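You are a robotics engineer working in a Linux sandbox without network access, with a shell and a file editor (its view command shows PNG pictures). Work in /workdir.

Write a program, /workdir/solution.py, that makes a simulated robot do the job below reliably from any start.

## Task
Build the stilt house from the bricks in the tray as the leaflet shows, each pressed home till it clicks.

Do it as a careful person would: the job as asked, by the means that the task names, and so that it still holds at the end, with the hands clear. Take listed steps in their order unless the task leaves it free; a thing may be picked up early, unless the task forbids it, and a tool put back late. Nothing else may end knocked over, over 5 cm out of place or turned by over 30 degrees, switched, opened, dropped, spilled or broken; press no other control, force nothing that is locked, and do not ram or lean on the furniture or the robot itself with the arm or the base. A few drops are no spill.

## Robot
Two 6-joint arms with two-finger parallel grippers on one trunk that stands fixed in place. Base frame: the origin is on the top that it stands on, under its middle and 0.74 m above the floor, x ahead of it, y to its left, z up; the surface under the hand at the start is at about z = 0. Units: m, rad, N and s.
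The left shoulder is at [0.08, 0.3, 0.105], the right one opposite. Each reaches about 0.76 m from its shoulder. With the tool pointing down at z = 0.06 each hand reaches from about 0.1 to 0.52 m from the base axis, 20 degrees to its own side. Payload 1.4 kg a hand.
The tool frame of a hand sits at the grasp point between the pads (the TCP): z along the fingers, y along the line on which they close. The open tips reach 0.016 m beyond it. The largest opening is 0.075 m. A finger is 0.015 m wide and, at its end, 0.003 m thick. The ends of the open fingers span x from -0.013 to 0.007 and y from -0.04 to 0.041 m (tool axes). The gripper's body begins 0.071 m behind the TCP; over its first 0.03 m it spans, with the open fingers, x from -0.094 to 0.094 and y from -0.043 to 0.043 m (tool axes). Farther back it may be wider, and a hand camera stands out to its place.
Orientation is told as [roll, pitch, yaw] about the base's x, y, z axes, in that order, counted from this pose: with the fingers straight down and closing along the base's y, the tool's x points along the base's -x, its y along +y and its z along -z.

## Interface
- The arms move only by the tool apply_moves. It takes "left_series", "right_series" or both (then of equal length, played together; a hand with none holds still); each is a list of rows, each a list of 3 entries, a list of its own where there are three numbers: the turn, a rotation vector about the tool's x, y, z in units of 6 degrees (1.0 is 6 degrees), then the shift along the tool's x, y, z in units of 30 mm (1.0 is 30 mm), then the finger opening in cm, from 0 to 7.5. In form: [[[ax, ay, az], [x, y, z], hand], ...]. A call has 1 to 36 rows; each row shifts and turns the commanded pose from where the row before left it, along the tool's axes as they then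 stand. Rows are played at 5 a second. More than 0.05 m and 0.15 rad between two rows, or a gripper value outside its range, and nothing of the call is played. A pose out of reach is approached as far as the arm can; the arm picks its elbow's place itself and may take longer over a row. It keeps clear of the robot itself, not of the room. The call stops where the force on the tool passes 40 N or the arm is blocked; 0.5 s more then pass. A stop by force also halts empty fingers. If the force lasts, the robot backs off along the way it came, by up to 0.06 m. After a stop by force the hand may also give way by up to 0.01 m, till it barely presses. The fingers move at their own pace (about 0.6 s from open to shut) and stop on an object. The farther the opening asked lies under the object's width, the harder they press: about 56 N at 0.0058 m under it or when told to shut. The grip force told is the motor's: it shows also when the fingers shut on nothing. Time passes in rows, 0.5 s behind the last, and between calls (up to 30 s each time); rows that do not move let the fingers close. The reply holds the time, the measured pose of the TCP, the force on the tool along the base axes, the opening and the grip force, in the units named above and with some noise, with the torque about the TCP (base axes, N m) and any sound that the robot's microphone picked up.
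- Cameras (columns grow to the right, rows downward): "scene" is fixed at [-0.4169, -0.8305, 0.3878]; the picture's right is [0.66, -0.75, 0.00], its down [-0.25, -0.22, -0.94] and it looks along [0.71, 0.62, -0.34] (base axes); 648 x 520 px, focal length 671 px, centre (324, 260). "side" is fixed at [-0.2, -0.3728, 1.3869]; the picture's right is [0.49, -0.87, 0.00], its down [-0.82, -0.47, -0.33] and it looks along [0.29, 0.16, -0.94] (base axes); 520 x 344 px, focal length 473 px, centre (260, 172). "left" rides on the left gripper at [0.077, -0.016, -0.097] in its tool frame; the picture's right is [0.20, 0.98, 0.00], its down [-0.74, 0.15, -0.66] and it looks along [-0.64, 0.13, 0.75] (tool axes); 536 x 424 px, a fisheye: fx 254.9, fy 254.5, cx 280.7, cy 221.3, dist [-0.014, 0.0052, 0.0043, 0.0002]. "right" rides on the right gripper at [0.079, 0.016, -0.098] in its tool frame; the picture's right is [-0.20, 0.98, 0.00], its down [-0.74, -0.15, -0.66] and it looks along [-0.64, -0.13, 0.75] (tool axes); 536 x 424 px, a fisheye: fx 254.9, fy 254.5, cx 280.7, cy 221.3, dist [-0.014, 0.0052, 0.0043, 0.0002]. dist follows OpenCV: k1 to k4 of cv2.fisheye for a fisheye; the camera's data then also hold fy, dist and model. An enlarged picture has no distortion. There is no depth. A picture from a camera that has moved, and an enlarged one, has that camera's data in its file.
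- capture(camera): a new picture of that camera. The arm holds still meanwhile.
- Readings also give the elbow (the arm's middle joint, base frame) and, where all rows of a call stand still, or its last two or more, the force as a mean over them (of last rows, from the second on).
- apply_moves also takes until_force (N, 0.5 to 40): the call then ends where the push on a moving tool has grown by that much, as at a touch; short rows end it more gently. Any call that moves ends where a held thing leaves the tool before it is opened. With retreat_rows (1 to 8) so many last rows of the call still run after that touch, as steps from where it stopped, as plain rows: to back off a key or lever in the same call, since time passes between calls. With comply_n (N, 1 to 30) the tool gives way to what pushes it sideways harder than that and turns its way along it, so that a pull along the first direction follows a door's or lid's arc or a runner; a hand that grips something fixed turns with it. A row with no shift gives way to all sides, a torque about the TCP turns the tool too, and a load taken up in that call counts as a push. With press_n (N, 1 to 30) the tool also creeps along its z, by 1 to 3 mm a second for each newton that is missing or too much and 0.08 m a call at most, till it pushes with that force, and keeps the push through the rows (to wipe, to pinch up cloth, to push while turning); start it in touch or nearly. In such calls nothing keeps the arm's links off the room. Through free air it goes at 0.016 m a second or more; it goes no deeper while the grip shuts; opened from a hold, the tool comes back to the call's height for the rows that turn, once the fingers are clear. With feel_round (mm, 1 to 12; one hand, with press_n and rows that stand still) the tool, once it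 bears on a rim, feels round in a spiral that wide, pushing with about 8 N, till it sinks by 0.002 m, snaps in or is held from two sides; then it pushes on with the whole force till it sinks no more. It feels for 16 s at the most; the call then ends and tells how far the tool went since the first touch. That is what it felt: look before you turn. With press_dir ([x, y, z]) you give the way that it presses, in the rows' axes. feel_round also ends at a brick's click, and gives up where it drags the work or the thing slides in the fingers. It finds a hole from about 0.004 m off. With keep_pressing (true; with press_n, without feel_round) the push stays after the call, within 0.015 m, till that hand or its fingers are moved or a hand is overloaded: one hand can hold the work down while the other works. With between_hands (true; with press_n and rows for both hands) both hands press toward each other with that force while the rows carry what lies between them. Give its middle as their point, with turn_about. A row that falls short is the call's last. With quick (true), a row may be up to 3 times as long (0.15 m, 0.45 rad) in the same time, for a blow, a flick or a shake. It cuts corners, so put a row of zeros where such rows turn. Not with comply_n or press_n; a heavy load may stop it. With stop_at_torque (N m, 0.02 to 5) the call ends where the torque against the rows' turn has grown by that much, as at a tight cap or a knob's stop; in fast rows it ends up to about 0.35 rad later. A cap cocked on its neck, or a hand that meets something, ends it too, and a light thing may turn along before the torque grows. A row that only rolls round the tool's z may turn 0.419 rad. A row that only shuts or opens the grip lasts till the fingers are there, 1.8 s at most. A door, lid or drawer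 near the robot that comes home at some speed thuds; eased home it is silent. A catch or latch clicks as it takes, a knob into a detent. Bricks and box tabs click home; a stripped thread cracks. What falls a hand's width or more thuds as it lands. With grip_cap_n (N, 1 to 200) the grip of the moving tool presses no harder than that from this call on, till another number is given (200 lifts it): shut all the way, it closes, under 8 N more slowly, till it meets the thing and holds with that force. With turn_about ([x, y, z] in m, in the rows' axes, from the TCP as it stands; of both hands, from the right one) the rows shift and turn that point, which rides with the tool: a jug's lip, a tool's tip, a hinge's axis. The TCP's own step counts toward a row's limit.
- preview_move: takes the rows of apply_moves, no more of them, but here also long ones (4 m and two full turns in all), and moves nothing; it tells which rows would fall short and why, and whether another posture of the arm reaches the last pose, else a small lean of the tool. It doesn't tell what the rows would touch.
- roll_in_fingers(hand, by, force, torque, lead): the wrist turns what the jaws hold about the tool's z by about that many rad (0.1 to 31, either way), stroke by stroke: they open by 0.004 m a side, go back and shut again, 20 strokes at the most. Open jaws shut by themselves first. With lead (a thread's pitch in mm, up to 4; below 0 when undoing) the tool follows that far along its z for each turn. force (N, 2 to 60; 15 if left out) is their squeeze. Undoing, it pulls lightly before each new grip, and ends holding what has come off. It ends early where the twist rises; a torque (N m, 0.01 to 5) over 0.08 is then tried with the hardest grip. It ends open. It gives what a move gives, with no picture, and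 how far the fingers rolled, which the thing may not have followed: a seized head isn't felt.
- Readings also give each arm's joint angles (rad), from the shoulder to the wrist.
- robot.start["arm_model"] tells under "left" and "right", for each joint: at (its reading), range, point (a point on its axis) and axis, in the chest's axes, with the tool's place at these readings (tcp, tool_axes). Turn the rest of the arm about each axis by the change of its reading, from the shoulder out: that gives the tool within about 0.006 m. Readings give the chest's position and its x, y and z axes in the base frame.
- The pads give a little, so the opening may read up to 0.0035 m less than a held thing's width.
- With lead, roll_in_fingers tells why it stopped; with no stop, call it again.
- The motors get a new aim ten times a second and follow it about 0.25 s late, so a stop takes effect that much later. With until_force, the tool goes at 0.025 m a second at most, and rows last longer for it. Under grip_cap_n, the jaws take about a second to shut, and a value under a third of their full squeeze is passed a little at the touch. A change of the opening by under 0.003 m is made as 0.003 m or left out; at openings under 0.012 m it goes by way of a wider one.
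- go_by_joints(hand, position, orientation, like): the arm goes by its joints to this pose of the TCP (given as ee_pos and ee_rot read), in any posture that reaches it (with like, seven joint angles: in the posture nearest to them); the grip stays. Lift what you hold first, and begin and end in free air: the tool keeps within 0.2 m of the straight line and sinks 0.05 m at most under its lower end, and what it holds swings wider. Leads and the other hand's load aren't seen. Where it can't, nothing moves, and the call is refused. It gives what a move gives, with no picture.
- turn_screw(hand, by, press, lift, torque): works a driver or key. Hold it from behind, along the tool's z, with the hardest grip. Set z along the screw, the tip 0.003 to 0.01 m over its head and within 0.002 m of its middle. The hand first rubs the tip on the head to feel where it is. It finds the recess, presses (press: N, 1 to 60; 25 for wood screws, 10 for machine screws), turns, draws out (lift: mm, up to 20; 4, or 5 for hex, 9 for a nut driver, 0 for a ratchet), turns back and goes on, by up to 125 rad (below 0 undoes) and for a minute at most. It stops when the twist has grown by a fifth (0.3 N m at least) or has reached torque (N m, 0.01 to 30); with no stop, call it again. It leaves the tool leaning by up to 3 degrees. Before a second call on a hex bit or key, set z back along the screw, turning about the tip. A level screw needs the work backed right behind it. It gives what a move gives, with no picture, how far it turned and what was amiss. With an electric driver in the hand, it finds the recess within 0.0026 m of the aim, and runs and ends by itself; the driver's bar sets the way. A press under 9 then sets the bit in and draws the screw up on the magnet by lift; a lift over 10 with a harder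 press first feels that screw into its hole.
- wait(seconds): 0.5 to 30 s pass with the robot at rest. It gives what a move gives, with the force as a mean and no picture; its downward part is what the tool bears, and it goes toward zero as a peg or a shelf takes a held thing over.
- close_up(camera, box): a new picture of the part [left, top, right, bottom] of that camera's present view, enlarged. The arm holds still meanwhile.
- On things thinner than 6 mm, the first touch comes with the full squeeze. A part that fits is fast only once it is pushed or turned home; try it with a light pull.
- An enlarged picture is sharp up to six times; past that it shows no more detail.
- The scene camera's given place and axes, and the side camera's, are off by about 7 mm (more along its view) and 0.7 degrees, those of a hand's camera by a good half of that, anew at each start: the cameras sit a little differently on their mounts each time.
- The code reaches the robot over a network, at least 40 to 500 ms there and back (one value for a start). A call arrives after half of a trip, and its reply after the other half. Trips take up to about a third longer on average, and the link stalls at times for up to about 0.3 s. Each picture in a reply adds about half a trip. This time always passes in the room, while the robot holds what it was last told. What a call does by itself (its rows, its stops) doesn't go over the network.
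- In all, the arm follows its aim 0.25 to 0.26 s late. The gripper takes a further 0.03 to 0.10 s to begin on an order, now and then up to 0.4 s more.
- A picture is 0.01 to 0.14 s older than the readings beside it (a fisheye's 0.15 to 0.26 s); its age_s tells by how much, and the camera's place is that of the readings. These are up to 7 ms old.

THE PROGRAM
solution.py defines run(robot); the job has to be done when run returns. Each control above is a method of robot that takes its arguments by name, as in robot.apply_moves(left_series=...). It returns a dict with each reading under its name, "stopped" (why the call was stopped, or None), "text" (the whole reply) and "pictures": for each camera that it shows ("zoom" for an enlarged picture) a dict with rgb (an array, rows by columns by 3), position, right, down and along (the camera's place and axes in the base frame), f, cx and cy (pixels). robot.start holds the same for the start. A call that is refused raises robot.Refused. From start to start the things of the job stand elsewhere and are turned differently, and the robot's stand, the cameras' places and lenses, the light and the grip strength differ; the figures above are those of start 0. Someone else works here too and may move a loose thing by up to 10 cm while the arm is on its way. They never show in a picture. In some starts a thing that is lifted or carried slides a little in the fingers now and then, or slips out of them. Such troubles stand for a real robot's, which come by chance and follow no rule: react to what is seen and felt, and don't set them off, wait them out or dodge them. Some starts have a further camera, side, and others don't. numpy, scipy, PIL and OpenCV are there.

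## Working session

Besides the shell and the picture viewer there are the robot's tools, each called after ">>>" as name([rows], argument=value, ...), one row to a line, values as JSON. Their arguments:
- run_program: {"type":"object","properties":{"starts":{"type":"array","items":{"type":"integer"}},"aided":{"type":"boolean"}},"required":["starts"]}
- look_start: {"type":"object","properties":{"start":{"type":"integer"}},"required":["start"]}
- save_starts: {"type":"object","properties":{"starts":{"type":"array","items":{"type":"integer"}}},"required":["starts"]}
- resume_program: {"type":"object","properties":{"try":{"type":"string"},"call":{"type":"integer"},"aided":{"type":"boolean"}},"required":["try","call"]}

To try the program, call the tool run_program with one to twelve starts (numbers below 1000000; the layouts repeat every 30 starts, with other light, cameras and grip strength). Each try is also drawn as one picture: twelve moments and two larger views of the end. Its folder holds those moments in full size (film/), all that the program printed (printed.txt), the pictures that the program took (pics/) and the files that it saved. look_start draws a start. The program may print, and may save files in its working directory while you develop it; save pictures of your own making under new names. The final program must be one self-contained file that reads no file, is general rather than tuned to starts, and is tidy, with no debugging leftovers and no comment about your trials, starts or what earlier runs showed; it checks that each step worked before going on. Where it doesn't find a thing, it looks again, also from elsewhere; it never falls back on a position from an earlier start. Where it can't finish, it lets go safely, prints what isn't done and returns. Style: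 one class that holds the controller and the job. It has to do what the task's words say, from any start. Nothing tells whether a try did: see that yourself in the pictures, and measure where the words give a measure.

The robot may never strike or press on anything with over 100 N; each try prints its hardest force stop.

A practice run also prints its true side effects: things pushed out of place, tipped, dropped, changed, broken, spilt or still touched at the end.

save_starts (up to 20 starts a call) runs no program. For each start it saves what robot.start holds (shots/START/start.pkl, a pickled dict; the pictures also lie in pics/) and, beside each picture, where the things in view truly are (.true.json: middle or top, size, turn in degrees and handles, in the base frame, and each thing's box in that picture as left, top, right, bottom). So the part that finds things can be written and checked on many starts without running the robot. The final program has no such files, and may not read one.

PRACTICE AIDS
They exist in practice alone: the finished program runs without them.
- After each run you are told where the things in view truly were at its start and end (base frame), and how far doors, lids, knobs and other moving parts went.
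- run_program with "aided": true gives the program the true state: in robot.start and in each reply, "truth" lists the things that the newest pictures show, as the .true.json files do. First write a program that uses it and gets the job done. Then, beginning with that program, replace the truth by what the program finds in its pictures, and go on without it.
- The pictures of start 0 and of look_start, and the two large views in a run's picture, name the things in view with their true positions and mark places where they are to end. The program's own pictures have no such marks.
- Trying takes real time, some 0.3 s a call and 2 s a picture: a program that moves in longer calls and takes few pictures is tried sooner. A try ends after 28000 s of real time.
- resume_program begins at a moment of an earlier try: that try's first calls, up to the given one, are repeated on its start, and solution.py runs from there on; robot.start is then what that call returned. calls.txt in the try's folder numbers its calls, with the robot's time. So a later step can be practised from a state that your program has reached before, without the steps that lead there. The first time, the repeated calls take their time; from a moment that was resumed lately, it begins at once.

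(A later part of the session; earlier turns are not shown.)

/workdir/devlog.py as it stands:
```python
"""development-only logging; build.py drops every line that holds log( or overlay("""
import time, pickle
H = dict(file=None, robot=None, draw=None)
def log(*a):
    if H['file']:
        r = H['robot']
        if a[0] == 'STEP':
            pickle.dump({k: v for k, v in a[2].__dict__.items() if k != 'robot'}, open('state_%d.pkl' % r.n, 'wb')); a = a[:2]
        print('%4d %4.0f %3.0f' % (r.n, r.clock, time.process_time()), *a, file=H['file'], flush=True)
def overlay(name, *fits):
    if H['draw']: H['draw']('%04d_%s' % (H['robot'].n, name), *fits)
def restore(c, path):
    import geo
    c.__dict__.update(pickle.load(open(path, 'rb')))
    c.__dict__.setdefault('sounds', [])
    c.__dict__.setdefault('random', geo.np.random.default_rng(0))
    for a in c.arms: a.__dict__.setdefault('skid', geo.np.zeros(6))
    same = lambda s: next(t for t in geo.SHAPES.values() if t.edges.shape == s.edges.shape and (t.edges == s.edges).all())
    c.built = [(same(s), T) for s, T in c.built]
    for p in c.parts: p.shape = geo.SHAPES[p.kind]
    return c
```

```bash
cd /workdir && cat geo.py arm.py body.py
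```

```text
from contextlib import suppress
from itertools import islice
from types import SimpleNamespace as NS

import cv2
import numpy as np
from scipy.optimize import least_squares
from scipy.spatial import ConvexHull

# ---------------------------------------------------------------- rigid motions

EYE = np.eye(4)
DOWN = np.diag([-1.0, 1.0, -1.0])


def rx(a):
    c, s = np.cos(a), np.sin(a)
    return np.array([[1, 0, 0], [0, c, -s], [0, s, c]])


def ry(a):
    c, s = np.cos(a), np.sin(a)
    return np.array([[c, 0, s], [0, 1, 0], [-s, 0, c]])


def rz(a):
    c, s = np.cos(a), np.sin(a)
    return np.array([[c, -s, 0], [s, c, 0], [0, 0, 1]])


def rotation(vector):
    return cv2.Rodrigues(np.array(vector, float))[0]


def rotvec(R):
    v = np.array([R[2, 1] - R[1, 2], R[0, 2] - R[2, 0], R[1, 0] - R[0, 1]]) / 2
    s, c = np.linalg.norm(v), (R[0, 0] + R[1, 1] + R[2, 2] - 1) / 2
    if c < -0.99:
        return cv2.Rodrigues(np.ascontiguousarray(R[:3, :3]))[0].ravel()
    return v * np.arctan2(s, c) / s if s > 1e-9 else v


def pose(R=EYE[:3, :3], p=(0, 0, 0)):
    T = np.eye(4)
    T[:3, :3], T[:3, 3] = R, p
    return T


def shift(x=0.0, y=0.0, z=0.0):
    return pose(p=(x, y, z))


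def inverse(T):
    return pose(T[:3, :3].T, -T[:3, :3].T @ T[:3, 3])


def apply(T, points):
    return np.asarray(points) @ T[:3, :3].T + T[:3, 3]


def nudge(x):
    """The pose for a small turn x[:3] and shift x[3:]."""
    return pose(rotation(x[:3]), x[3:])


def gap(A, B):
    """The turn and shift that lead from pose A to pose B, in A's axes."""
    D = inverse(A) @ B
    return np.r_[rotvec(D), D[:3, 3]]


def heading(T):
    return np.arctan2(T[1, 0], T[0, 0])


def levelled(T):
    return pose(rz(heading(T)), T[:3, 3])


def upright(T):
    return T[2, 2] > 0.96


def norm(v):
    return np.linalg.norm(v, axis=-1)


# ---------------------------------------------------------------- shapes

PITCH, BRICK, PLATE, PLAY = 0.016, 0.0192, 0.0064, 0.0002
STUD_HEIGHT, STUD_RADIUS, HOLE_RADIUS = 0.0045, 0.0046, 0.0028
SLOPE_LIP = 0.00675
TRAY, RIM, TRAY_HALF = 0.004, 0.011, np.array([0.132, 0.37])
WINDOW_SIDE, WINDOW_SILL, WINDOW_LINTEL = 0.005, 0.006, 0.006


def planes_of(corners):
    return np.unique(ConvexHull(corners).equations.round(7), axis=0)


def line_points(a, b, step=0.0015):
    a, b = np.array(a, float), np.array(b, float)
    n = max(2, int(norm(b - a) / step))
    return a + (np.arange(n)[:, None] + 0.5) / n * (b - a), np.tile((b - a) / norm(b - a), (n, 1))


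def rests_of(corners, centre, turns):
    """The poses in which a shape can lie on the level z = 0 with its centre over the origin, upright first."""
    rests = []
    for plane in sorted(planes_of(corners), key=lambda p: p[2]):
        axis = np.cross(plane[:3], (0, 0, -1)) + (1e-9, 0, 0)
        T = pose(rotation(axis / norm(axis) * np.arccos(np.clip(-plane[2], -1, 1))))
        T = shift(*-apply(T, centre)[:2], -plane[3]) @ T
        feet = apply(T, corners)
        stable = ConvexHull(feet[feet[:, 2] < 3e-4, :2]).equations[:, 2].max() < -0.13 * apply(T, centre)[2]
        if stable and not any(norm(rz(2 * np.pi * k / turns) @ T[2, :3] - R[2, :3]) < 0.2 for k in range(turns) for R in rests):
            rests.append(T)
    return rests


def make_shape(nx, ny, height, slope=False, window=False):
    """A brick of nx by ny studs about the middle of its underside; a slope falls toward +x.

    edges holds points on its visible edges, each with its tangent and, where one side of the
    edge is known to be the brighter, the way to that side.
    """
    a, b = nx * PITCH / 2 - PLAY, ny * PITCH / 2 - PLAY
    top = [(a, SLOPE_LIP), (PITCH - nx * PITCH / 2, height)] if slope else [(a, height)]
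    profile = [(-a, 0), (a, 0)] + top + [(-a, height)]
    outlines = [profile]
    if window:
        w, lo, hi = a - WINDOW_SIDE, WINDOW_SILL, height - WINDOW_LINTEL
        outlines.append([(-w, lo), (w, lo), (w, hi), (-w, hi)])
    lines = [((x, -b, z), (x, b, z)) for x, z in profile]
    lines += [((x0, y, z0), (x1, y, z1)) for o in outlines for y in (-b, b)
              for (x0, z0), (x1, z1) in zip(o, o[1:] + o[:1])]
    edges = [np.c_[p, t, 0 * p] for p, t in (line_points(*line) for line in lines)]
    studs = PITCH * np.array([(i - (nx - 1) / 2, j - (ny - 1) / 2)
                              for i in range(1 if slope else nx) for j in range(ny)])
    rim = height + STUD_HEIGHT
    for radius, z, n, side in ((STUD_RADIUS, rim, 14, -1), (HOLE_RADIUS, rim, 12, 1), (STUD_RADIUS, height, 10, 1)):
        t = (np.arange(n) + 0.5) * 2 * np.pi / n
        out, along = np.c_[np.cos(t), np.sin(t), 0 * t], np.c_[-np.sin(t), np.cos(t), 0 * t]
        edges += [np.c_[out * radius + (x, y, z), along, side * out] for x, y in studs]
    corners = np.array([(x, y, z) for x, z in profile for y in (-b, b)])
    turns = 1 if slope else 4 if nx == ny else 2
    tops = [(x + i * STUD_RADIUS, y + j * STUD_RADIUS, rim) for x, y in studs for i, j in ((1, 0), (-1, 0), (0, 1), (0, -1))]
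    hull = np.vstack([corners, tops])
    hull, centre = hull[ConvexHull(hull).vertices], np.array([0, 0, height / 2])
    return NS(edges=np.vstack(edges), corners=hull, planes=planes_of(corners), studs=studs, half=np.array([a, b]),
              height=height, centre=centre, rests=rests_of(hull, centre, turns), turns=turns, slope=slope, window=window)


SHAPES = {
    "green": make_shape(8, 8, PLATE),
    "brown": make_shape(2, 2, BRICK),
    "beige": make_shape(6, 3, PLATE),
    "white": make_shape(4, 1, 2 * BRICK, window=True),
    "yellow": make_shape(4, 1, 2 * BRICK, window=True),
    "red": make_shape(3, 4, BRICK, slope=True),
    "black": make_shape(4, 2, PLATE),
    "grey": make_shape(2, 2, BRICK, slope=True),
    "blue": make_shape(2, 2, BRICK),
}
# Lightness, redness and yellowness of the kinds against what they lie on, then that itself; and their spreads.
COLOURS = np.array([(-1.28, -1.0, 0.04), (-1.29, 0.38, 0.37), (-0.29, 0.06, 0.27), (-0.05, -0.06, -0.16),
                    (-0.55, 0.35, 1.39), (-0.84, 1.47, 0.8), (-1.55, -0.1, -0.33), (-0.52, -0.06, -0.22),
                    (-1.02, -0.55, -1.43), (0, 0, 0)], np.float32)
COLOUR_SPREADS = np.array([(0.4, 0.3, 0.15), (0.3, 0.13, 0.24), (0.3, 0.06, 0.09), (0.22, 0.05, 0.07),
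                           (0.35, 0.12, 0.35), (0.35, 0.35, 0.25), (0.27, 0.07, 0.12), (0.22, 0.05, 0.07),
                           (0.35, 0.2, 0.35), (0.35, 0.05, 0.06)], np.float32)

# The outline of the finger on the tool's +y side as the hand camera sees it; y counts from its pad.
FINGER_OUTLINE = 1e-3 * np.array([(6.7, 21.6, -45), (6.6, 7.7, -11.2), (6.7, 2.9, 16), (6.7, 0, 16),
                                  (-5.9, 0, 16), (-32.6, 0.9, -15)])
# Cuts through that finger: z, its front and back along x, its thickness.
FINGER_CUTS = 1e-3 * np.array([(16, 6.7, -5.9, 2.9), (-11.2, 6.7, -29.5, 7.7), (-33, 6.7, -52, 16.6),
                               (-46, 6.7, -94, 22), (-62, 6.7, -94, 23)])
TIP = 0.016


def solid(corners):
    return NS(corners=np.array(corners), planes=planes_of(corners), studs=())


def box(xs, ys, zs):
    return solid([(x, y, z) for x in xs for y in ys for z in zs])


def drum(x, y, radius, zs):
    return solid([(x + radius * np.cos(a), y + radius * np.sin(a), z) for a in np.arange(10) * np.pi / 5 for z in zs])


# The robot's pole and the feet of its arms.
ROBOT = [(shape, EYE) for shape in [drum(0, 0, 0.056, (0, 0.045)), drum(0, 0, 0.044, (0, 0.11)), drum(-0.02, 0, 0.04, (0, 0.3))]
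         + [drum(0.06, y, 0.052, (0, 0.15)) for y in (-0.3, 0.3)]
         + [box((0.022, 0.098), (y - 0.102, y + 0.102), (0, 0.003)) for y in (-0.3, 0.3)]]
# In the tray's frame: its rim, and the leaflet's stand, which leans back behind it.
RIMS = ([box(side * TRAY_HALF[0] + np.array([-0.004, 0.004]), TRAY_HALF[1] * np.array([-1, 1]), (0, RIM)) for side in (1, -1)]
        + [box(TRAY_HALF[0] * np.array([-1, 1]), side * TRAY_HALF[1] + np.array([-0.004, 0.004]), (0, RIM)) for side in (1, -1)])
LEAFLET = solid([(x, y, z) for x, z in ((0.145, 0), (0.285, 0.275), (0.33, 0)) for y in (-0.21, 0.24)])


def lowest(shape, T):
    return apply(T, shape.corners)[:, 2].min()


def alike(shape, T):
    """The poses of a shape that can't be told from T."""
    return [T @ pose(rz(2 * np.pi * k / shape.turns)) for k in range(shape.turns)]


def settled(shape, T):
    """The pose in which a shape comes to rest when it is let go at T."""
    rest = max((R for rest in shape.rests for R in alike(shape, rest)), key=lambda R: R[2, :3] @ T[2, :3])
    return pose(rz(heading(T @ inverse(rest))), (*apply(T, shape.centre)[:2], lowest(shape, T))) @ rest


def finger_edges(width):
    edges = []
    for side in (1, -1):
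        outline = (FINGER_OUTLINE + (0, width / 2, 0)) * (1, side, 1)
        outward = [(0, side, 0), (0, side, 0), (1, 0, 1), (0, -side, 0), (0, -side, 0)]
        for a, b, out in zip(outline, outline[1:], outward):
            p, t = line_points(a, b, 0.001)
            edges.append(np.c_[p, t, np.tile(out, (len(p), 1))])
    return np.vstack(edges)


def finger_solids(width, grow=0.001):
    """Convex pieces that hold the fingers and the gripper's body, in the tool frame."""
    pieces = [[(x, y, z) for x in (0.008, -0.096) for y in (-0.045, 0.045) for z in (-0.056, -0.2)]]
    for side in (1, -1):
        for pair in zip(FINGER_CUTS, FINGER_CUTS[1:]):
            pieces.append([(x, side * (width / 2 + y), z + grow) for z, front, back, thick in pair
                           for x in (front + grow, back - grow) for y in (-grow, thick + grow)])
    return [solid(corners) for corners in pieces]


def hand_points(side):
    """Points that stand for a hand: x, y, z in the tool frame, a radius, and the finger (1, -1 or 0) that carries each."""
    points = []
    for z in np.r_[np.arange(0.016, -0.015, -0.003), np.arange(-0.02, -0.063, -0.007)]:
        front, back, thick = (np.interp(-z, -FINGER_CUTS[:, 0], column) for column in FINGER_CUTS.T[1:])
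        xs = np.linspace(back, front, int((front - back) / (0.003 + 0.15 * (TIP - z))) + 2)
        points += [(x, finger * y, z, 0.04 * max(0, -z), finger) for x in xs for y in (0, thick) for finger in (1, -1)]
    points += [(x, y, -0.062, 0.01, 0) for x in np.linspace(-0.088, 0, 6) for y in np.linspace(-0.04, 0.04, 6)]
    points += [(x, y, -0.08, 0.016, 0) for x in (-0.08, -0.044, -0.008) for y in (-0.03, 0, 0.03)]
    points += [(0.081, 0.016 * side, -0.101, 0.023, 0), (0.05, 0.012 * side, -0.11, 0.012, 0), (0.025, 0.008 * side, -0.118, 0.012, 0)]
    return np.array(points + [(-0.044, 0, z, 0.045, 0) for z in (-0.115, -0.145, -0.175)])


def outline_points(shape):
    """Points with no radius on a shape's edges."""
    return np.pad(np.vstack([shape.corners, shape.edges[~shape.edges[:, 6:].any(1), :3][::4]]), ((0, 0), (0, 1)))


def moved_balls(T, balls):
    return np.c_[apply(T, balls[:, :3]), balls[:, 3]]


def clearance(balls, solids, enough=0.02):
    """How far balls (x, y, z, radius) stay from (shape, pose) solids, up to what is enough."""
    radii = balls[:, 3:]
    low, high, least = (balls[:, :3] - radii).min(0), (balls[:, :3] + radii).max(0), enough
    for shape, T in solids:
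        corners = apply(T, shape.corners)
        start, end = corners.min(0) - least, corners.max(0) + least
        if least < -0.001 or (start > high).any() or (end < low).any():
            continue
        near = balls[((balls[:, :3] + radii > start) & (balls[:, :3] - radii < end)).all(1)]
        if len(near):
            local = (near[:, :3] - T[:3, 3]) @ T[:3, :3]
            away = (local @ shape.planes[:, :3].T + shape.planes[:, 3]).max(1)
            if len(shape.studs):
                first, last = shape.studs[0], shape.studs[-1]
                stud = np.clip(first + np.round((local[:, :2] - first) / PITCH) * PITCH, first, last)
                above = np.abs(local[:, 2] - shape.height) - STUD_HEIGHT
                away = np.minimum(away, np.maximum(norm(local[:, :2] - stud) - STUD_RADIUS, above))
            least = min(least, (away - near[:, 3]).min())
    return least


def hidden(shape, T, points):
    """Which points a shape at T hides from an eye at the origin."""
    back = inverse(T)
    local, eye = apply(back, points), back[:3, 3]
    planes = shape.planes
    at_eye, at_point = planes[:, :3] @ eye + planes[:, 3] + 5e-5, local @ planes[:, :3].T + planes[:, 3] + 5e-5
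    out = ~((at_eye >= 0) & (at_point >= 0)).any(1)
    at_point = at_point[out]
    t = at_eye / (at_eye - at_point + 1e-12)
    out[out] = (np.where((at_eye > 0) & (at_point < 0), t, 0).max(1)
                < np.where((at_eye < 0) & (at_point > 0), t, 1).min(1))
    if len(shape.studs):
        ray = local - eye
        t = (np.array([shape.height, shape.height + STUD_HEIGHT - 5e-5]) - eye[2]) / (ray[:, 2:] + 1e-12)
        lo, hi = np.clip(t.min(1), 0, 1), np.clip(t.max(1), 0, 1)
        start, run = eye[:2] + lo[:, None] * ray[:, :2], (hi - lo)[:, None] * ray[:, :2]
        i = np.flatnonzero((hi > lo) & ~out & (np.abs(start) < shape.half + 0.01).all(1))
        to_stud, run = shape.studs[None] - start[i, None], run[i, None]
        s = np.clip((to_stud * run).sum(2) / ((run ** 2).sum(2) + 1e-14), 0, 1)
        out[i] = (norm(to_stud - s[..., None] * run) < STUD_RADIUS - 5e-5).any(1)
    return out


def moved_edges(T, edges):
    R = T[:3, :3].T
    return np.c_[apply(T, edges[:, :3]), edges[:, 3:6] @ R, edges[:, 6:] @ R]


# ---------------------------------------------------------------- pictures

def project(picture, points):
    """Pixels of points given in the camera's frame."""
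    x, y, z = np.moveaxis(np.asarray(points), -1, 0)
    if "dist" in picture:
        r = np.hypot(x, y) + 1e-12
        t = np.arctan2(r, z)
        scale = t * (1 + sum(k * t ** (2 * i + 2) for i, k in enumerate(picture["dist"]))) / r
    else:
        scale = 1 / np.maximum(z, 1e-6)
    return np.stack([picture["cx"] - 0.5 + picture["f"] * x * scale,
                     picture["cy"] - 0.5 + picture.get("fy", picture["f"]) * y * scale], -1)


def sample(image, pixels):
    pixels = pixels.astype(np.float32)
    return cv2.remap(image, pixels[..., 0], pixels[..., 1], cv2.INTER_LINEAR, borderMode=cv2.BORDER_REPLICATE)


def make_patch(view, centre, radius, scale):
    """The part of a view round a point, as if seen head-on at so many pixels a metre."""
    aim = apply(inverse(view.camera), centre)
    ahead = aim / norm(aim)
    right = np.cross((0, 1, 0), ahead)
    right /= norm(right)
    R = np.c_[right, np.cross(ahead, right), ahead]
    half, f = int(radius * scale), scale * norm(aim)
    grid = (np.arange(2 * half) + 0.5 - half) / f
    pixels = project(view.picture, np.stack(np.broadcast_arrays(grid[None], grid[:, None], 1.0), -1) @ R.T)
    source = view.picture["rgb"].astype(np.float32)
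    shrink = norm(pixels[half, half + 1] - pixels[half, half])
    source = cv2.GaussianBlur(source, (0, 0), max(0.6, 0.8 * shrink))
    valid = ((pixels > 1) & (pixels < np.array(source.shape[1::-1]) - 2)).all(-1)
< truncated lines 346-566 >
...e)
        sides = []
        for axis, run, away in ((1, (1, 2 * b), a), (0, (2 * a, 1), b)):
            line = cv2.blur(turned, run)
            line = np.clip(line - np.maximum(np.roll(line, 4, axis), np.roll(line, -4, axis)), 0, 0.05)
            line = cv2.GaussianBlur(line, (0, 0), 1.5) + 0.003
            sides += [np.roll(line, k, axis)[count - b:count + b, count - a:count + a] for k in (away, -away)]
        _, score, _, at = cv2.minMaxLoc(np.prod(sides, 0))
        return score, degrees, cell * (at[0] - a), cell * (at[1] - b)

    rough = max(map(best_at, np.arange(-75, 75, 1.0)))[1]
    _, degrees, x, y = max(map(best_at, rough + np.arange(-0.8, 0.9, 0.2)))
    return pose(rz(np.radians(degrees)), (*inside[:2], 0)) @ shift(x, y)
from geo import *

# ---------------------------------------------------------------- arms

JOINT_RANGE = np.array([(-2.583, -1.536, 0.035, -1.536, 0.035, -2.059), (3.019, 2.059, 3.054, 1.536, 3.107, 2.059)])
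SHOULDER, UPPER_ARM, FOREARM = np.array([0.02, 0, 0.105]), 0.264, np.array([-0.06, 0, 0.245])
WRIST, HAND = 0.074, np.array([0.044, 0, 0.1663])
# How far a joint's command has to lead its link for each N m of load.
GIVE = 1 / np.array([80, 80, 80, 10, 10, 10]) + (0.001, 0.001, 0.001, 0.003, 0.003, 0)
# Guesses and spreads of an arm's errors: six joint offsets, the give of four joints under the
# arm's weight, the camera's turn and shift on its mount, and the turn and shift of the arm's foot.
ERROR_GUESS = np.r_[np.zeros(6), 0.001, 0.002, 0.022, 0.02, np.zeros(6), 0, -0.012, np.zeros(4)]
ERROR_SPREAD = np.r_[0.02, 0.02, 0.02, 0.05, 0.04, 0.07, 0.001, 0.002, 0.005, 0.01, [0.005] * 3, [0.0005] * 3,
                     0.01, 0.01, 0.001, 0.01, 0.01, 0.003]


def foot(side):
    return np.array([0.06, -0.3 * side, 0])


def links(side, q):
    """Where the shoulder, the elbow and the wrist's two joints are, and the tool's pose."""
    turn, pitch = rz(side * q[0]), np.cumsum(q[1:4])
    chain = [SHOULDER, ry(pitch[0])[:, 2] * UPPER_ARM, ry(pitch[1]) @ FOREARM, ry(pitch[2])[:, 2] * WRIST]
    joints = np.cumsum(chain, 0) @ turn.T + foot(side)
    R = turn @ ry(pitch[2] - np.pi) @ rx(side * (np.pi / 2 - q[4])) @ rz(-side * q[5]) @ DOWN
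    return joints, pose(R, joints[3] + R @ HAND)


def forward(side, q):
    return links(side, q)[1]


def backward(side, T):
    """The joint angles for a tool pose, whatever their range, or None if it is too far."""
    wrist = T[:3, 3] - T[:3, :3] @ HAND - foot(side)
    turn = np.arctan2(wrist[1], wrist[0])
    M = rz(-turn) @ T[:3, :3] @ DOWN
    pitch, lean, roll = np.arctan2(M[0, 2], M[2, 2]), np.arcsin(-M[1, 2]), np.arctan2(M[1, 0], M[1, 1])
    out, up = np.hypot(*wrist[:2]) - SHOULDER[0] + WRIST * np.sin(pitch), wrist[2] - SHOULDER[2] + WRIST * np.cos(pitch)
    fore = np.hypot(FOREARM[0], FOREARM[2])
    bend = (out ** 2 + up ** 2 - UPPER_ARM ** 2 - fore ** 2) / (2 * UPPER_ARM * fore)
    if abs(bend) > 1:
        return None
    shoulder = np.arctan2(out, up) - np.arctan2(fore * np.sqrt(1 - bend ** 2), UPPER_ARM + fore * bend)
    elbow = np.arccos(bend) - np.arctan2(FOREARM[0], FOREARM[2])
    return np.array([side * turn, shoulder, elbow, pitch + np.pi - shoulder - elbow, np.pi / 2 - side * lean, -side * roll])


def joint_room(q):
    """How far the joints are from their ends and the elbow from being straight."""
    return -1.0 if q is None else min((q - JOINT_RANGE[0]).min(), (JOINT_RANGE[1] - q).min(), q[2] - 0.45)


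def leverage(side, q, point):
    """The torques with which the joints push down by a newton through a point of the tool frame."""
    heights = [apply(forward(side, q + step), point)[2] for step in np.vstack([0 * q, 1e-4 * np.eye(6)])]
    return (heights[0] - np.array(heights[1:])) / 1e-4


def true_joints(side, q, errors):
    """The links' angles for the angles that the motors read."""
    joints, tool = links(side, q)
    points = np.vstack([joints, apply(tool, (-0.04, 0, -0.11))]) @ rz(side * q[0])
    weights = np.array([0, 9.8, 4.9, 3.9, 7.8])
    torques = [weights[i:] @ (points[i:, 0] - points[i, 0]) for i in range(3)]
    torques.append(side * weights[3:] @ (points[3:, 1] - points[3, 1]))
    return q + errors[:6] + np.r_[0, torques * errors[6:10], 0]


def stand(side, errors):
    return shift(*foot(side)) @ nudge(errors[16:22]) @ shift(*-foot(side))


def true_tool(side, q, errors):
    return stand(side, errors) @ forward(side, true_joints(side, q, errors))


def joints_for(arm, T):
    """What the motors have to read for the tool to be truly at T, or None."""
    wanted = backward(arm.side, inverse(arm.stand) @ T)
    if wanted is None:
        return None
    q = wanted - arm.errors[:6]
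    for _ in range(2):
        q = q + wanted - true_joints(arm.side, q, arm.errors)
    return q


def read_tool(reply, name):
    roll, pitch, yaw = reply[name + "_ee_rot"]
    return pose(rz(yaw) @ ry(pitch) @ rx(roll) @ DOWN, reply[name + "_ee_pos"])


def read_camera(picture):
    u, _, vt = np.linalg.svd(np.array([picture["right"], picture["down"], picture["along"]]).T)
    return pose(u @ vt, picture["position"])
from arm import *
from devlog import log, overlay


def line(side, a, b):
    """Joint angles along the straight way of the tool from one posture to another."""
    A, B = forward(side, a), forward(side, b)
    step = gap(A, B)
    way = [backward(side, A @ nudge(step * t)) for t in np.linspace(0, 1, 3 + int(norm(step[3:]) / 0.006))]
    return sweep(a, b) if any(q is None for q in way) else np.array(way)


def sweep(a, b):
    return np.linspace(a, b, 3 + int(np.abs(b - a).max() / 0.03))


def timed(side, way, pace):
    """A way's postures row by row, with a soft start and end."""
    poses = [forward(side, q) for q in way]
    steps = np.array([gap(a, b) for a, b in zip(poses, poses[1:])])
    run = np.r_[0, np.cumsum(np.maximum(norm(steps[:, :3]) / 0.125, norm(steps[:, 3:]) / 0.04) / pace + 1e-9)]
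    for count in range(1, 999):
        i = np.arange(count) + 0.5
        done = np.cumsum(np.minimum(1, np.minimum(i / 1.5, i[::-1] / 2.5)))
        if done[-1] >= run[-1]:
            return np.array([np.interp(done * run[-1] / done[-1], run, angles) for angles in way.T]).T


def model_edges(pieces):
    return np.vstack([moved_edges(place, shape.edges) for shape, place in pieces])


def placed(pieces, T):
    return [(shape, T @ place) for shape, place in pieces]


class Controller:
    def __init__(self, robot):
        self.robot, self.sounds, self.random = robot, [], np.random.default_rng(0)
        self.arms = self.right, self.left = [self.make_arm(*a) for a in (("right", 1), ("left", -1))]

    def make_arm(self, name, side):
        start = self.robot.start
        tool, lens = read_tool(start, name), start["pictures"][name]
        mount, q = inverse(tool) @ read_camera(lens), backward(side, tool)
        return NS(name=name, side=side, q=q, command=None, lean=np.zeros(6), opening=0.075, width=0.075, held=None,
                  lag=1e-3 * np.array([(-5, -22, -12, -11, -11, -11), (6, 15, 14, 9, 13, 12)]), skid=np.zeros(6), lens=lens,
                  points=hand_points(side), told_mount=mount, mount=mount, errors=ERROR_GUESS, stand=stand(side, ERROR_GUESS), sightings=[])

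    # ------------------------------------------------------------ moving

    def call(self, control, **arguments):
        reply = getattr(self.robot, control)(**arguments)
        for arm in self.arms:
            if arm.name + "_ee_pos" in reply:
                q = backward(arm.side, read_tool(reply, arm.name))
                arm.q = np.delete(reply[arm.name + "_joint angles"], 2) if joint_room(q) < 0 else q
                arm.width = reply[arm.name + "_width"]
        self.reply = reply
        self.sounds += [sound for sound in ("click", "pop") if sound in reply.get("heard", "")]
        return reply

    def resync(self, arm):
        """Put the commanded pose, which a stop leaves unknown, where the hand is."""
        tool = forward(arm.side, arm.q)
        R = tool[:3, :3] @ DOWN
        angles = [np.arctan2(R[2, 1], R[2, 2]), -np.arcsin(R[2, 0]), heading(R)]
        arm.command, arm.lean = arm.q, np.zeros(6)
        self.call("go_by_joints", hand=arm.name, position=tool[:3, 3].tolist(), orientation=[float(a) for a in angles])

    def play(self, arm, commands, **options):
        """Command these postures, one a row."""
        rows, last = [], forward(arm.side, arm.command)
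        for q in commands:
            goal = forward(arm.side, q)
            whole = gap(last, goal)
            count = int(max(norm(whole[:3]) / 0.148, norm(whole[3:]) / 0.049)) + 1
            poses = [last @ nudge(whole * i / count) for i in range(count + 1)]
            for step in map(gap, poses, poses[1:]):
                rows.append([(step[:3] / np.radians(6)).tolist(), (step[3:] / 0.03).tolist(), float(100 * arm.opening)])
            last = goal
        for i in range(0, len(rows), 36):
            reply = self.call("apply_moves", **{arm.name + "_series": rows[i:i + 36]}, **options)
            if reply["stopped"] or any("out of reach" in key for key in reply):
                arm.command = None
                if not options:
                    raise RuntimeError(f"the {arm.name} arm was stopped")
                return
        arm.command = None if "press_n" in options else commands[-1]

    def follow(self, arm, ways, pace=1.0, hold=0, **options):
        """Go along ways of postures, leading each joint by what its friction holds it back."""
        if arm.command is None:
            self.resync(arm)
        commands, last = [], ways[0][0]
        for way in ways:
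            for q in timed(arm.side, way, pace):
                arm.lean = np.where(np.abs(q - last) > 3e-4, np.where(q > last, arm.lag[1], arm.lag[0]), arm.lean)
                commands.append(np.clip(q + arm.lean, JOINT_RANGE[0] + 0.01, JOINT_RANGE[1] - 0.01))
                last = q
        self.play(arm, commands + commands[-1:] * hold, **options)

    def grip(self, arm, opening, **options):
        if arm.command is None:
            self.resync(arm)
        arm.opening = float(np.clip(opening, 0, 0.075))
        self.play(arm, [arm.command] * 2, **options)

    def tool(self, arm):
        return true_tool(arm.side, arm.q, arm.errors)

    # ------------------------------------------------------------ seeing

    def look(self, arm, centre, radius):
        """An enlarged picture of a ball in the room, or None if that is out of view."""
        aim = apply(inverse(self.tool(arm) @ arm.mount), centre)
        middle, half = project(arm.lens, aim), max(45, 1.05 * arm.lens["f"] * np.arctan(radius / norm(aim)))
        size = arm.lens["rgb"].shape[1::-1]
        if (middle < 10).any() or (middle + 10 > size).any():
            return None
        box = np.clip([middle - half, middle + half], 0, size).ravel()
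        picture = self.robot.close_up(camera=arm.name, box=box.tolist())["pictures"]["zoom"]
        return self.view_of(arm, picture)

    def view_of(self, arm, picture):
        q = backward(arm.side, read_camera(picture) @ inverse(arm.told_mount))
        tool = true_tool(arm.side, q, arm.errors)
        return NS(picture=picture, q=q, tool=tool, camera=tool @ arm.mount @ nudge(arm.errors[10:16]),
                  hand=[(solid, tool) for solid in finger_solids(arm.width)])

    def fit(self, view, pieces, guess, spread, reach, turns=(0,), others=(), centre=None, radius=None, depths=(0,)):
        """Find a model of (shape, pose) pieces within reach of a guessed pose, turned by one of turns."""
        edges = model_edges(pieces)
        if centre is None:
            middle = (edges[:, :3].min(0) + edges[:, :3].max(0)) / 2
            centre, radius = apply(guess, middle), norm(edges[:, :3] - middle).max() + 0.003
        ray = view.camera[:3, 3] - centre
        sharp = view.picture["f"] / norm(ray)

        def seen(patch, T):
            return seen_edges(patch, edges, T, view.hand + list(others) + placed(pieces, T))

        patch = make_patch(view, centre, radius + reach, min(2000, 180 / (radius + reach), 1.5 * sharp))
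        found = []
        for turn in turns:
            T = guess @ pose(rz(turn))
            e = seen(patch, T)
            found += [(*slide(patch, e, shift(*ray * depth) @ T, reach), e) for depth in depths if len(e) > 20]
        fits = []
        for _, T, e in sorted(found, key=lambda a: -a[0])[:3]:
            prior = guess @ pose(rz(heading(inverse(guess) @ T))) if len(turns) > 3 else guess
            fits.append((refine([(patch, e)], T, prior, spread), prior))
        if not fits:
            return NS(T=guess, score=0, count=0)
        best, prior = max(fits, key=lambda f: f[0].score)
        patch = make_patch(view, apply(best.T @ inverse(guess), centre), radius, min(3500, 300 / radius, 1.5 * sharp))
        e = seen(patch, best.T)
        if len(e) < 20:
            return NS(T=guess, score=0, count=0)
        best = refine([(patch, e)], best.T, prior, spread)
        best.patch, best.edges = patch, e
        return best

    def find_mount(self, arm):
        """Find where the camera truly sits from how it sees the fingers."""
        sights = []
        for opening in (0.04, 0.075):
            self.grip(arm, opening)
            self.play(arm, [arm.command])
            view = self.look(arm, apply(self.tool(arm), (0, 0, -0.005)), 0.06)
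            patch = make_patch(NS(picture=view.picture, camera=arm.told_mount), (0, 0, 0), 0.06, 3000)
            sights.append((patch, seen_edges(patch, finger_edges(arm.width), EYE, [])))
        ray = arm.told_mount[:3, 3] / norm(arm.told_mount[:3, 3])
        starts = sorted((slide(*sight, shift(*ray * depth), 0.014) for sight in sights
                         for depth in np.linspace(-0.012, 0.012, 13)), key=lambda a: -a[0])
        fit = max((refine(sights, T, EYE, [0.007] * 3 + [0.005] * 3) for _, T in starts[:5]), key=lambda f: f.score)
        arm.mount = inverse(fit.T) @ arm.told_mount
        log('mount %.2f' % fit.score, gap(arm.told_mount, arm.mount) * 1e3)
        return fit.score

    def calibrate(self, arm, base, loose):
        """Fit the arm's errors, and the base plate's pose, to all sightings of that plate."""
        def plate(x):
            return base @ pose(rz(x[22]), (x[23], x[24], 0))

        def misses(x):
            mount, out = arm.mount @ nudge(x[10:16]), []
            for q, X in arm.sightings:
                miss = gap(plate(x), true_tool(arm.side, q, x) @ mount @ X)
                miss = miss / np.repeat((0.012, 0.003), 3) / norm(X[:3, 3])
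                out.append(miss / (1 + (miss / 3) ** 2) ** 0.35)
            return np.r_[np.ravel(out), (x[:22] - ERROR_GUESS) / ERROR_SPREAD, x[22:] / (5 * loose, loose, loose)]

        x = least_squares(misses, np.r_[arm.errors, 0, 0, 0], x_scale=0.01, ftol=1e-4).x
        arm.errors, arm.stand = x[:22], stand(arm.side, x)
        return plate(x)
```

```bash
cd /workdir && sed -n 344,566p geo.py
```

```text
    source = cv2.GaussianBlur(source, (0, 0), max(0.6, 0.8 * shrink))
    valid = ((pixels > 1) & (pixels < np.array(source.shape[1::-1]) - 2)).all(-1)
    rgb = sample(source, pixels)
    valid = cv2.erode(valid.astype(np.uint8), np.ones((7, 7), np.uint8), borderValue=0)
    return NS(camera=view.camera @ pose(R), lens=dict(f=f, cx=half, cy=half), rgb=rgb, tones=tones_of(rgb), valid=valid,
              scale=scale, cache={})


def seen_edges(patch, edges, T, solids):
    """Those edge points of a model at T that lie in the patch and that no (shape, pose) hides."""
    back = inverse(patch.camera)
    points = apply(back @ T, edges[:, :3])
    pixels = np.clip(project(patch.lens, points), 0, len(patch.valid) - 1).astype(int)
    keep = np.flatnonzero((patch.valid[pixels[:, 1], pixels[:, 0]] > 0) & (points[:, 2] > 0.02))
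    for shape, place in solids:
        keep = keep[~hidden(shape, back @ place, points[keep])]
    return edges[keep]


def edge_pixels(patch, edges, T):
    """Pixels of edge points, their normals (toward the brighter side) and whether that side is known."""
    e = moved_edges(inverse(patch.camera) @ T, edges)
    pixels = project(patch.lens, e[:, :3])
    along = project(patch.lens, e[:, :3] + 1e-4 * e[:, 3:6]) - pixels
    normals = along[:, ::-1] * (-1, 1) / (norm(along)[:, None] + 1e-12)
    side = ((project(patch.lens, e[:, :3] + 1e-4 * e[:, 6:]) - pixels) * normals).sum(1)
    return pixels, normals * np.where(side < 0, -1, 1)[:, None], edges[:, 6:].any(1)


def saturate(contrast):
    return contrast / (contrast + 0.12)


def find_edges(patch, pixels, normals, signed, reach):
    """Offset and strength of the likeliest edge along each normal."""
    steps = np.arange(-reach - 2, reach + 3)
    line = pixels[:, None] + steps[:, None] * normals[:, None]
    across = normals[:, None, ::-1] * (1, -1)
    profile = sum(sample(patch.tones, line + k * across) for k in (-1.5, 0, 1.5)) / 3
    slope = profile[:, 2:] - profile[:, :-2]
    strength = np.where(signed[:, None], np.maximum(slope[..., 0], -0.25 * slope[..., 0]), norm(slope))
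    inner = strength[:, 1:-1]
    score = ((inner >= strength[:, :-2]) & (inner > strength[:, 2:])) * saturate(inner)
    score = score * np.exp(-0.5 * (steps[2:-2] / (0.6 * reach)) ** 2)
    i, j = np.arange(len(pixels)), score.argmax(1)
    a, b, c = strength[i, j], strength[i, j + 1], strength[i, j + 2]
    found = score[i, j] > 0
    return (steps[j + 2] + 0.5 * (a - c) / np.minimum(a - 2 * b + c, -1e-6)) * found, b * found


def refine(sights, T, prior, spread, reaches=(5, 4, 3, 2, 2)):
    """Fit a model's pose to the edges in one or more (patch, edge points).

    spread tells how far the pose may lie from prior: three turns and three shifts, in its axes.
    """
    stiffness = 4 / np.square(spread)
    for reach in reaches:
        matches = []
        for patch, edges in sights:
            pixels, normals, signed = edge_pixels(patch, edges, T)
            offsets, strength = find_edges(patch, pixels, normals, signed, reach)
            matches.append((normals, (pixels * normals).sum(1) + offsets, saturate(strength) * (strength > 0.02)))
        for _ in range(3):
            A, b, merits = np.zeros((6, 6)), stiffness * gap(T, prior), []
            for (patch, edges), (normals, wanted, trust) in zip(sights, matches):
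                to_camera = inverse(patch.camera) @ T
                points = apply(to_camera, edges[:, :3])
                miss = wanted - (project(patch.lens, points) * normals).sum(1)
                pull = np.c_[normals, -(normals * points[:, :2]).sum(1) / points[:, 2]]
                pull = patch.lens["f"] / points[:, 2:] * pull @ to_camera[:3, :3]
                J = np.c_[np.cross(edges[:, :3], pull), pull]
                weighted = J.T * trust / (1 + (miss / (0.3 * reach)) ** 2)
                A, b = A + weighted @ J, b + weighted @ miss
                merits.append(trust * np.exp(-0.5 * (miss / 0.8) ** 2))
            T = T @ nudge(np.linalg.solve(A + np.diag(stiffness), b))
    merits = np.concatenate(merits)
    return NS(T=T, score=merits.mean(), merits=merits, information=A / 4, count=len(merits))


def responses(patch, margin):
    """Half-size maps of how well an edge fits each pixel: 16 signed directions, then 8 unsigned."""
    if margin not in patch.cache:
        small = cv2.resize(patch.tones, None, fx=0.5, fy=0.5, interpolation=cv2.INTER_AREA)
        gx, gy = cv2.Sobel(small, -1, 1, 0) / 4, cv2.Sobel(small, -1, 0, 1) / 4
        grey, full = np.hypot(gx[..., 0], gy[..., 0]) + 1e-4, np.sqrt((gx ** 2 + gy ** 2).sum(2)) + 1e-4
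        angles = np.arange(16) * np.pi / 8
        maps = [np.maximum((gx[..., 0] * np.cos(a) + gy[..., 0] * np.sin(a)) / grey, 0) ** 3 * saturate(grey)
                for a in angles]
        maps += [(norm(gx * np.cos(a) + gy * np.sin(a)) / full) ** 4 * saturate(full) for a in angles[:8]]
        valid = patch.valid[::2, ::2]
        maps = [cv2.GaussianBlur(m, (0, 0), 0.8) - 0.8 * cv2.GaussianBlur(m, (0, 0), 5) for m in maps]
        patch.cache[margin] = np.array([np.pad(m * valid, margin) for m in maps], np.float32)
    return patch.cache[margin]


def slide(patch, edges, T, reach):
    """Shift a model across the patch to where its edges fit best: the score and the pose."""
    margin = int(reach * patch.scale / 2)
    maps = responses(patch, margin)
    edges = edges[::max(1, len(edges) // 400)]
    pixels, normals, signed = edge_pixels(patch, edges, T)
    bins = np.round(np.arctan2(normals[:, 1], normals[:, 0]) * 8 / np.pi).astype(int)
    bins = np.where(signed, bins % 16, 16 + bins % 8)
    cells = np.clip(np.round(pixels / 2 - 0.25), 0, len(patch.valid) // 2 - 1).astype(int)
    total = np.zeros((2 * margin + 1,) * 2, np.float32)
    for k, (x, y) in zip(bins, cells):
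        total += maps[k, y:y + 2 * margin + 1, x:x + 2 * margin + 1]
    row, column = np.unravel_index(total.argmax(), total.shape)
    depth = apply(inverse(patch.camera) @ T, edges[:, :3].mean(0))[2]
    step = patch.camera[:3, :2] @ (np.array([column, row]) - margin) * 2 * depth / patch.lens["f"]
    return total.max() / len(edges), shift(*step) @ T


def tones_of(rgb):
    """Lightness, redness and yellowness, on a log scale."""
    r, g, b = np.moveaxis(np.log(rgb + 20.0), -1, 0)
    return np.stack([np.log(rgb.mean(-1) + 20), 1.2 * (r - g), 0.7 * (r + g) - 1.4 * b], -1).astype(np.float32)


def cover(view, solids):
    """The pixels of a view that these (shape, pose) fill."""
    mask = np.zeros(view.picture["rgb"].shape[:2], np.uint8)
    for shape, T in solids:
        corners = apply(inverse(view.camera) @ T, shape.corners)
        corners = corners[corners[:, 2] > 0]
        if len(corners) > 2:
            pixels = np.clip(project(view.picture, corners), -5000, 5000)
            cv2.fillConvexPoly(mask, cv2.convexHull(pixels.round().astype(np.int32)), 1)
    return mask


def usable(view, solids=()):
    """The pixels of a view that show neither the hand, these solids nor the lens's rim."""
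    picture = view.picture
    free = 1 - cover(view, view.hand + list(solids))
    free[[0, -1]] = free[:, [0, -1]] = 0
    if "dist" in picture:
        free &= cv2.circle(0 * free, (int(picture["cx"]), int(picture["cy"])), int(picture["f"]), 1, -1)
    return cv2.erode(free, np.ones((7, 7), np.uint8))


def on_level(view, pixels, z):
    """Where the rays through these pixels meet a level plane."""
    picture = view.picture
    u = (np.reshape(pixels, (-1, 2)) + 0.5 - (picture["cx"], picture["cy"])) / (picture["f"], picture.get("fy", picture["f"]))
    if "dist" in picture:
        u = cv2.fisheye.undistortPoints(u[None], np.eye(3), np.array(picture["dist"], float))[0]
    rays = np.c_[u, np.ones(len(u))] @ view.camera[:3, :3].T
    return view.camera[:3, 3] + rays * (z - view.camera[2, 3]) / np.minimum(rays[:, 2:], -0.05)


def colour_names(view, free):
    """For each pixel the number of the kind whose colour it has."""
    tones = tones_of(cv2.GaussianBlur(view.picture["rgb"], (0, 0), 1.0))
    busy = cv2.GaussianBlur(cv2.cornerMinEigenVal(tones[..., 0].copy(), 7, ksize=3), (0, 0), 2) > 0.03 ** 2
    plain, ground = (free > 0) & ~busy, np.median(tones[free > 0], 0)
    for tolerance in ((1.1, 0.15, 0.3), (0.4, 0.08, 0.1)):
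        weight = plain * (np.abs(tones - ground) < tolerance).all(2)
        sums = cv2.resize(np.dstack([tones * weight[..., None], weight]).astype(np.float32), None, fx=0.25, fy=0.25,
                          interpolation=cv2.INTER_AREA)
        sums = cv2.GaussianBlur(sums, (0, 0), 4) + 0.03 * cv2.GaussianBlur(sums, (0, 0), 12)
        ground = cv2.resize(sums[..., :3] / (sums[..., 3:] + 1e-9), free.shape[::-1])
    costs = [(((tones - ground - colour) / spread) ** 2).sum(2) + np.log(spread).sum()
             for colour, spread in zip(COLOURS, COLOUR_SPREADS)]
    return np.argmin(costs, 0)


def blobs(mask, least):
    """The outlines of a mask's patches of at least so many pixels, the largest first."""
    mask = mask.astype(np.uint8)
    for operation, size in ((cv2.MORPH_OPEN, 3), (cv2.MORPH_CLOSE, 5), (cv2.MORPH_OPEN, 7)):
        mask = cv2.morphologyEx(mask, operation, cv2.getStructuringElement(cv2.MORPH_ELLIPSE, (size, size)))
    outlines = cv2.findContours(mask, cv2.RETR_EXTERNAL, cv2.CHAIN_APPROX_NONE)[0]
    return sorted((o[:, 0] for o in outlines if cv2.contourArea(o) >= least), key=cv2.contourArea, reverse=True)


def greens(view, solids=()):
    tones = tones_of(cv2.GaussianBlur(view.picture["rgb"], (0, 0), 0.8))
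    return (tones[..., 1] < -0.2) * (tones[..., 2] > -0.45) * usable(view, solids)


def green_patches(view):
    """Outlines of the green patches that have about the base plate's size, each with a pose for it."""
    found = []
    for outline in blobs(greens(view), 300):
        flat = on_level(view, outline, 0.01)[:, :2].astype(np.float32)
        middle, size, angle = cv2.minAreaRect(flat)
        misfit = np.abs(np.log(np.array(size) / 0.13 + 1e-6)).sum() + 2 - 2 * cv2.contourArea(flat) / (np.prod(size) + 1e-9)
        if misfit < 1.2:
            found.append((misfit, outline, pose(rz(np.radians(angle)), (*middle, TRAY))))
    return [f[1:] for f in sorted(found, key=lambda f: f[0])]


def fit_outline(view, shape, outline, guess):
    """The pose near a guess at which a shape has this outline in the picture."""
    t = np.arange(48) * np.pi / 24
    ways = np.array([np.cos(t), np.sin(t)])
    size = view.picture["f"] / norm(guess[:3, 3] - view.camera[:3, 3]) * 0.001

    def misses(x):
        pixels = project(view.picture, apply(inverse(view.camera) @ guess @ nudge(x), shape.corners))
        return np.r_[((pixels @ ways).max(0) - (outline @ ways).max(0) - 0.7) / size, x / (0.06, 0.06, 0.1, 0.05, 0.05, 0.02)]

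    return guess @ nudge(least_squares(misses, np.zeros(6), loss="cauchy", x_scale=0.01).x)


def find_tray(views, inside):
    """The pose of the tray round a point, with x toward its far side."""
    cell, count = 0.002, 340
    steps = cell * np.arange(-count, count + 1)
    grid = np.stack(np.broadcast_arrays(inside[0] + steps, inside[1] + steps[:, None], RIM), -1)
    total, weights = 0, 0.05
    for view in views:
        points = apply(inverse(view.camera), grid)
        pixels, steep = project(view.picture, points), view.camera[2, 3] / norm(points)
        light = cv2.GaussianBlur(sample(tones_of(view.picture["rgb"])[..., 0], pixels), (0, 0), 1)
        weight = cv2.erode(sample(usable(view), pixels), np.ones((5, 5))) * (steep > 0.3) * steep ** 2
        total += weight * np.minimum(cv2.morphologyEx(light, cv2.MORPH_TOPHAT, np.ones((6, 6))), 0.12)
        weights += weight
    ridges, (a, b) = (total / weights).astype(np.float32), np.round(TRAY_HALF / cell).astype(int)

    def best_at(degrees):
        turned = cv2.warpAffine(ridges, cv2.getRotationMatrix2D((count, count), degrees, 1), ridges.shape)
```

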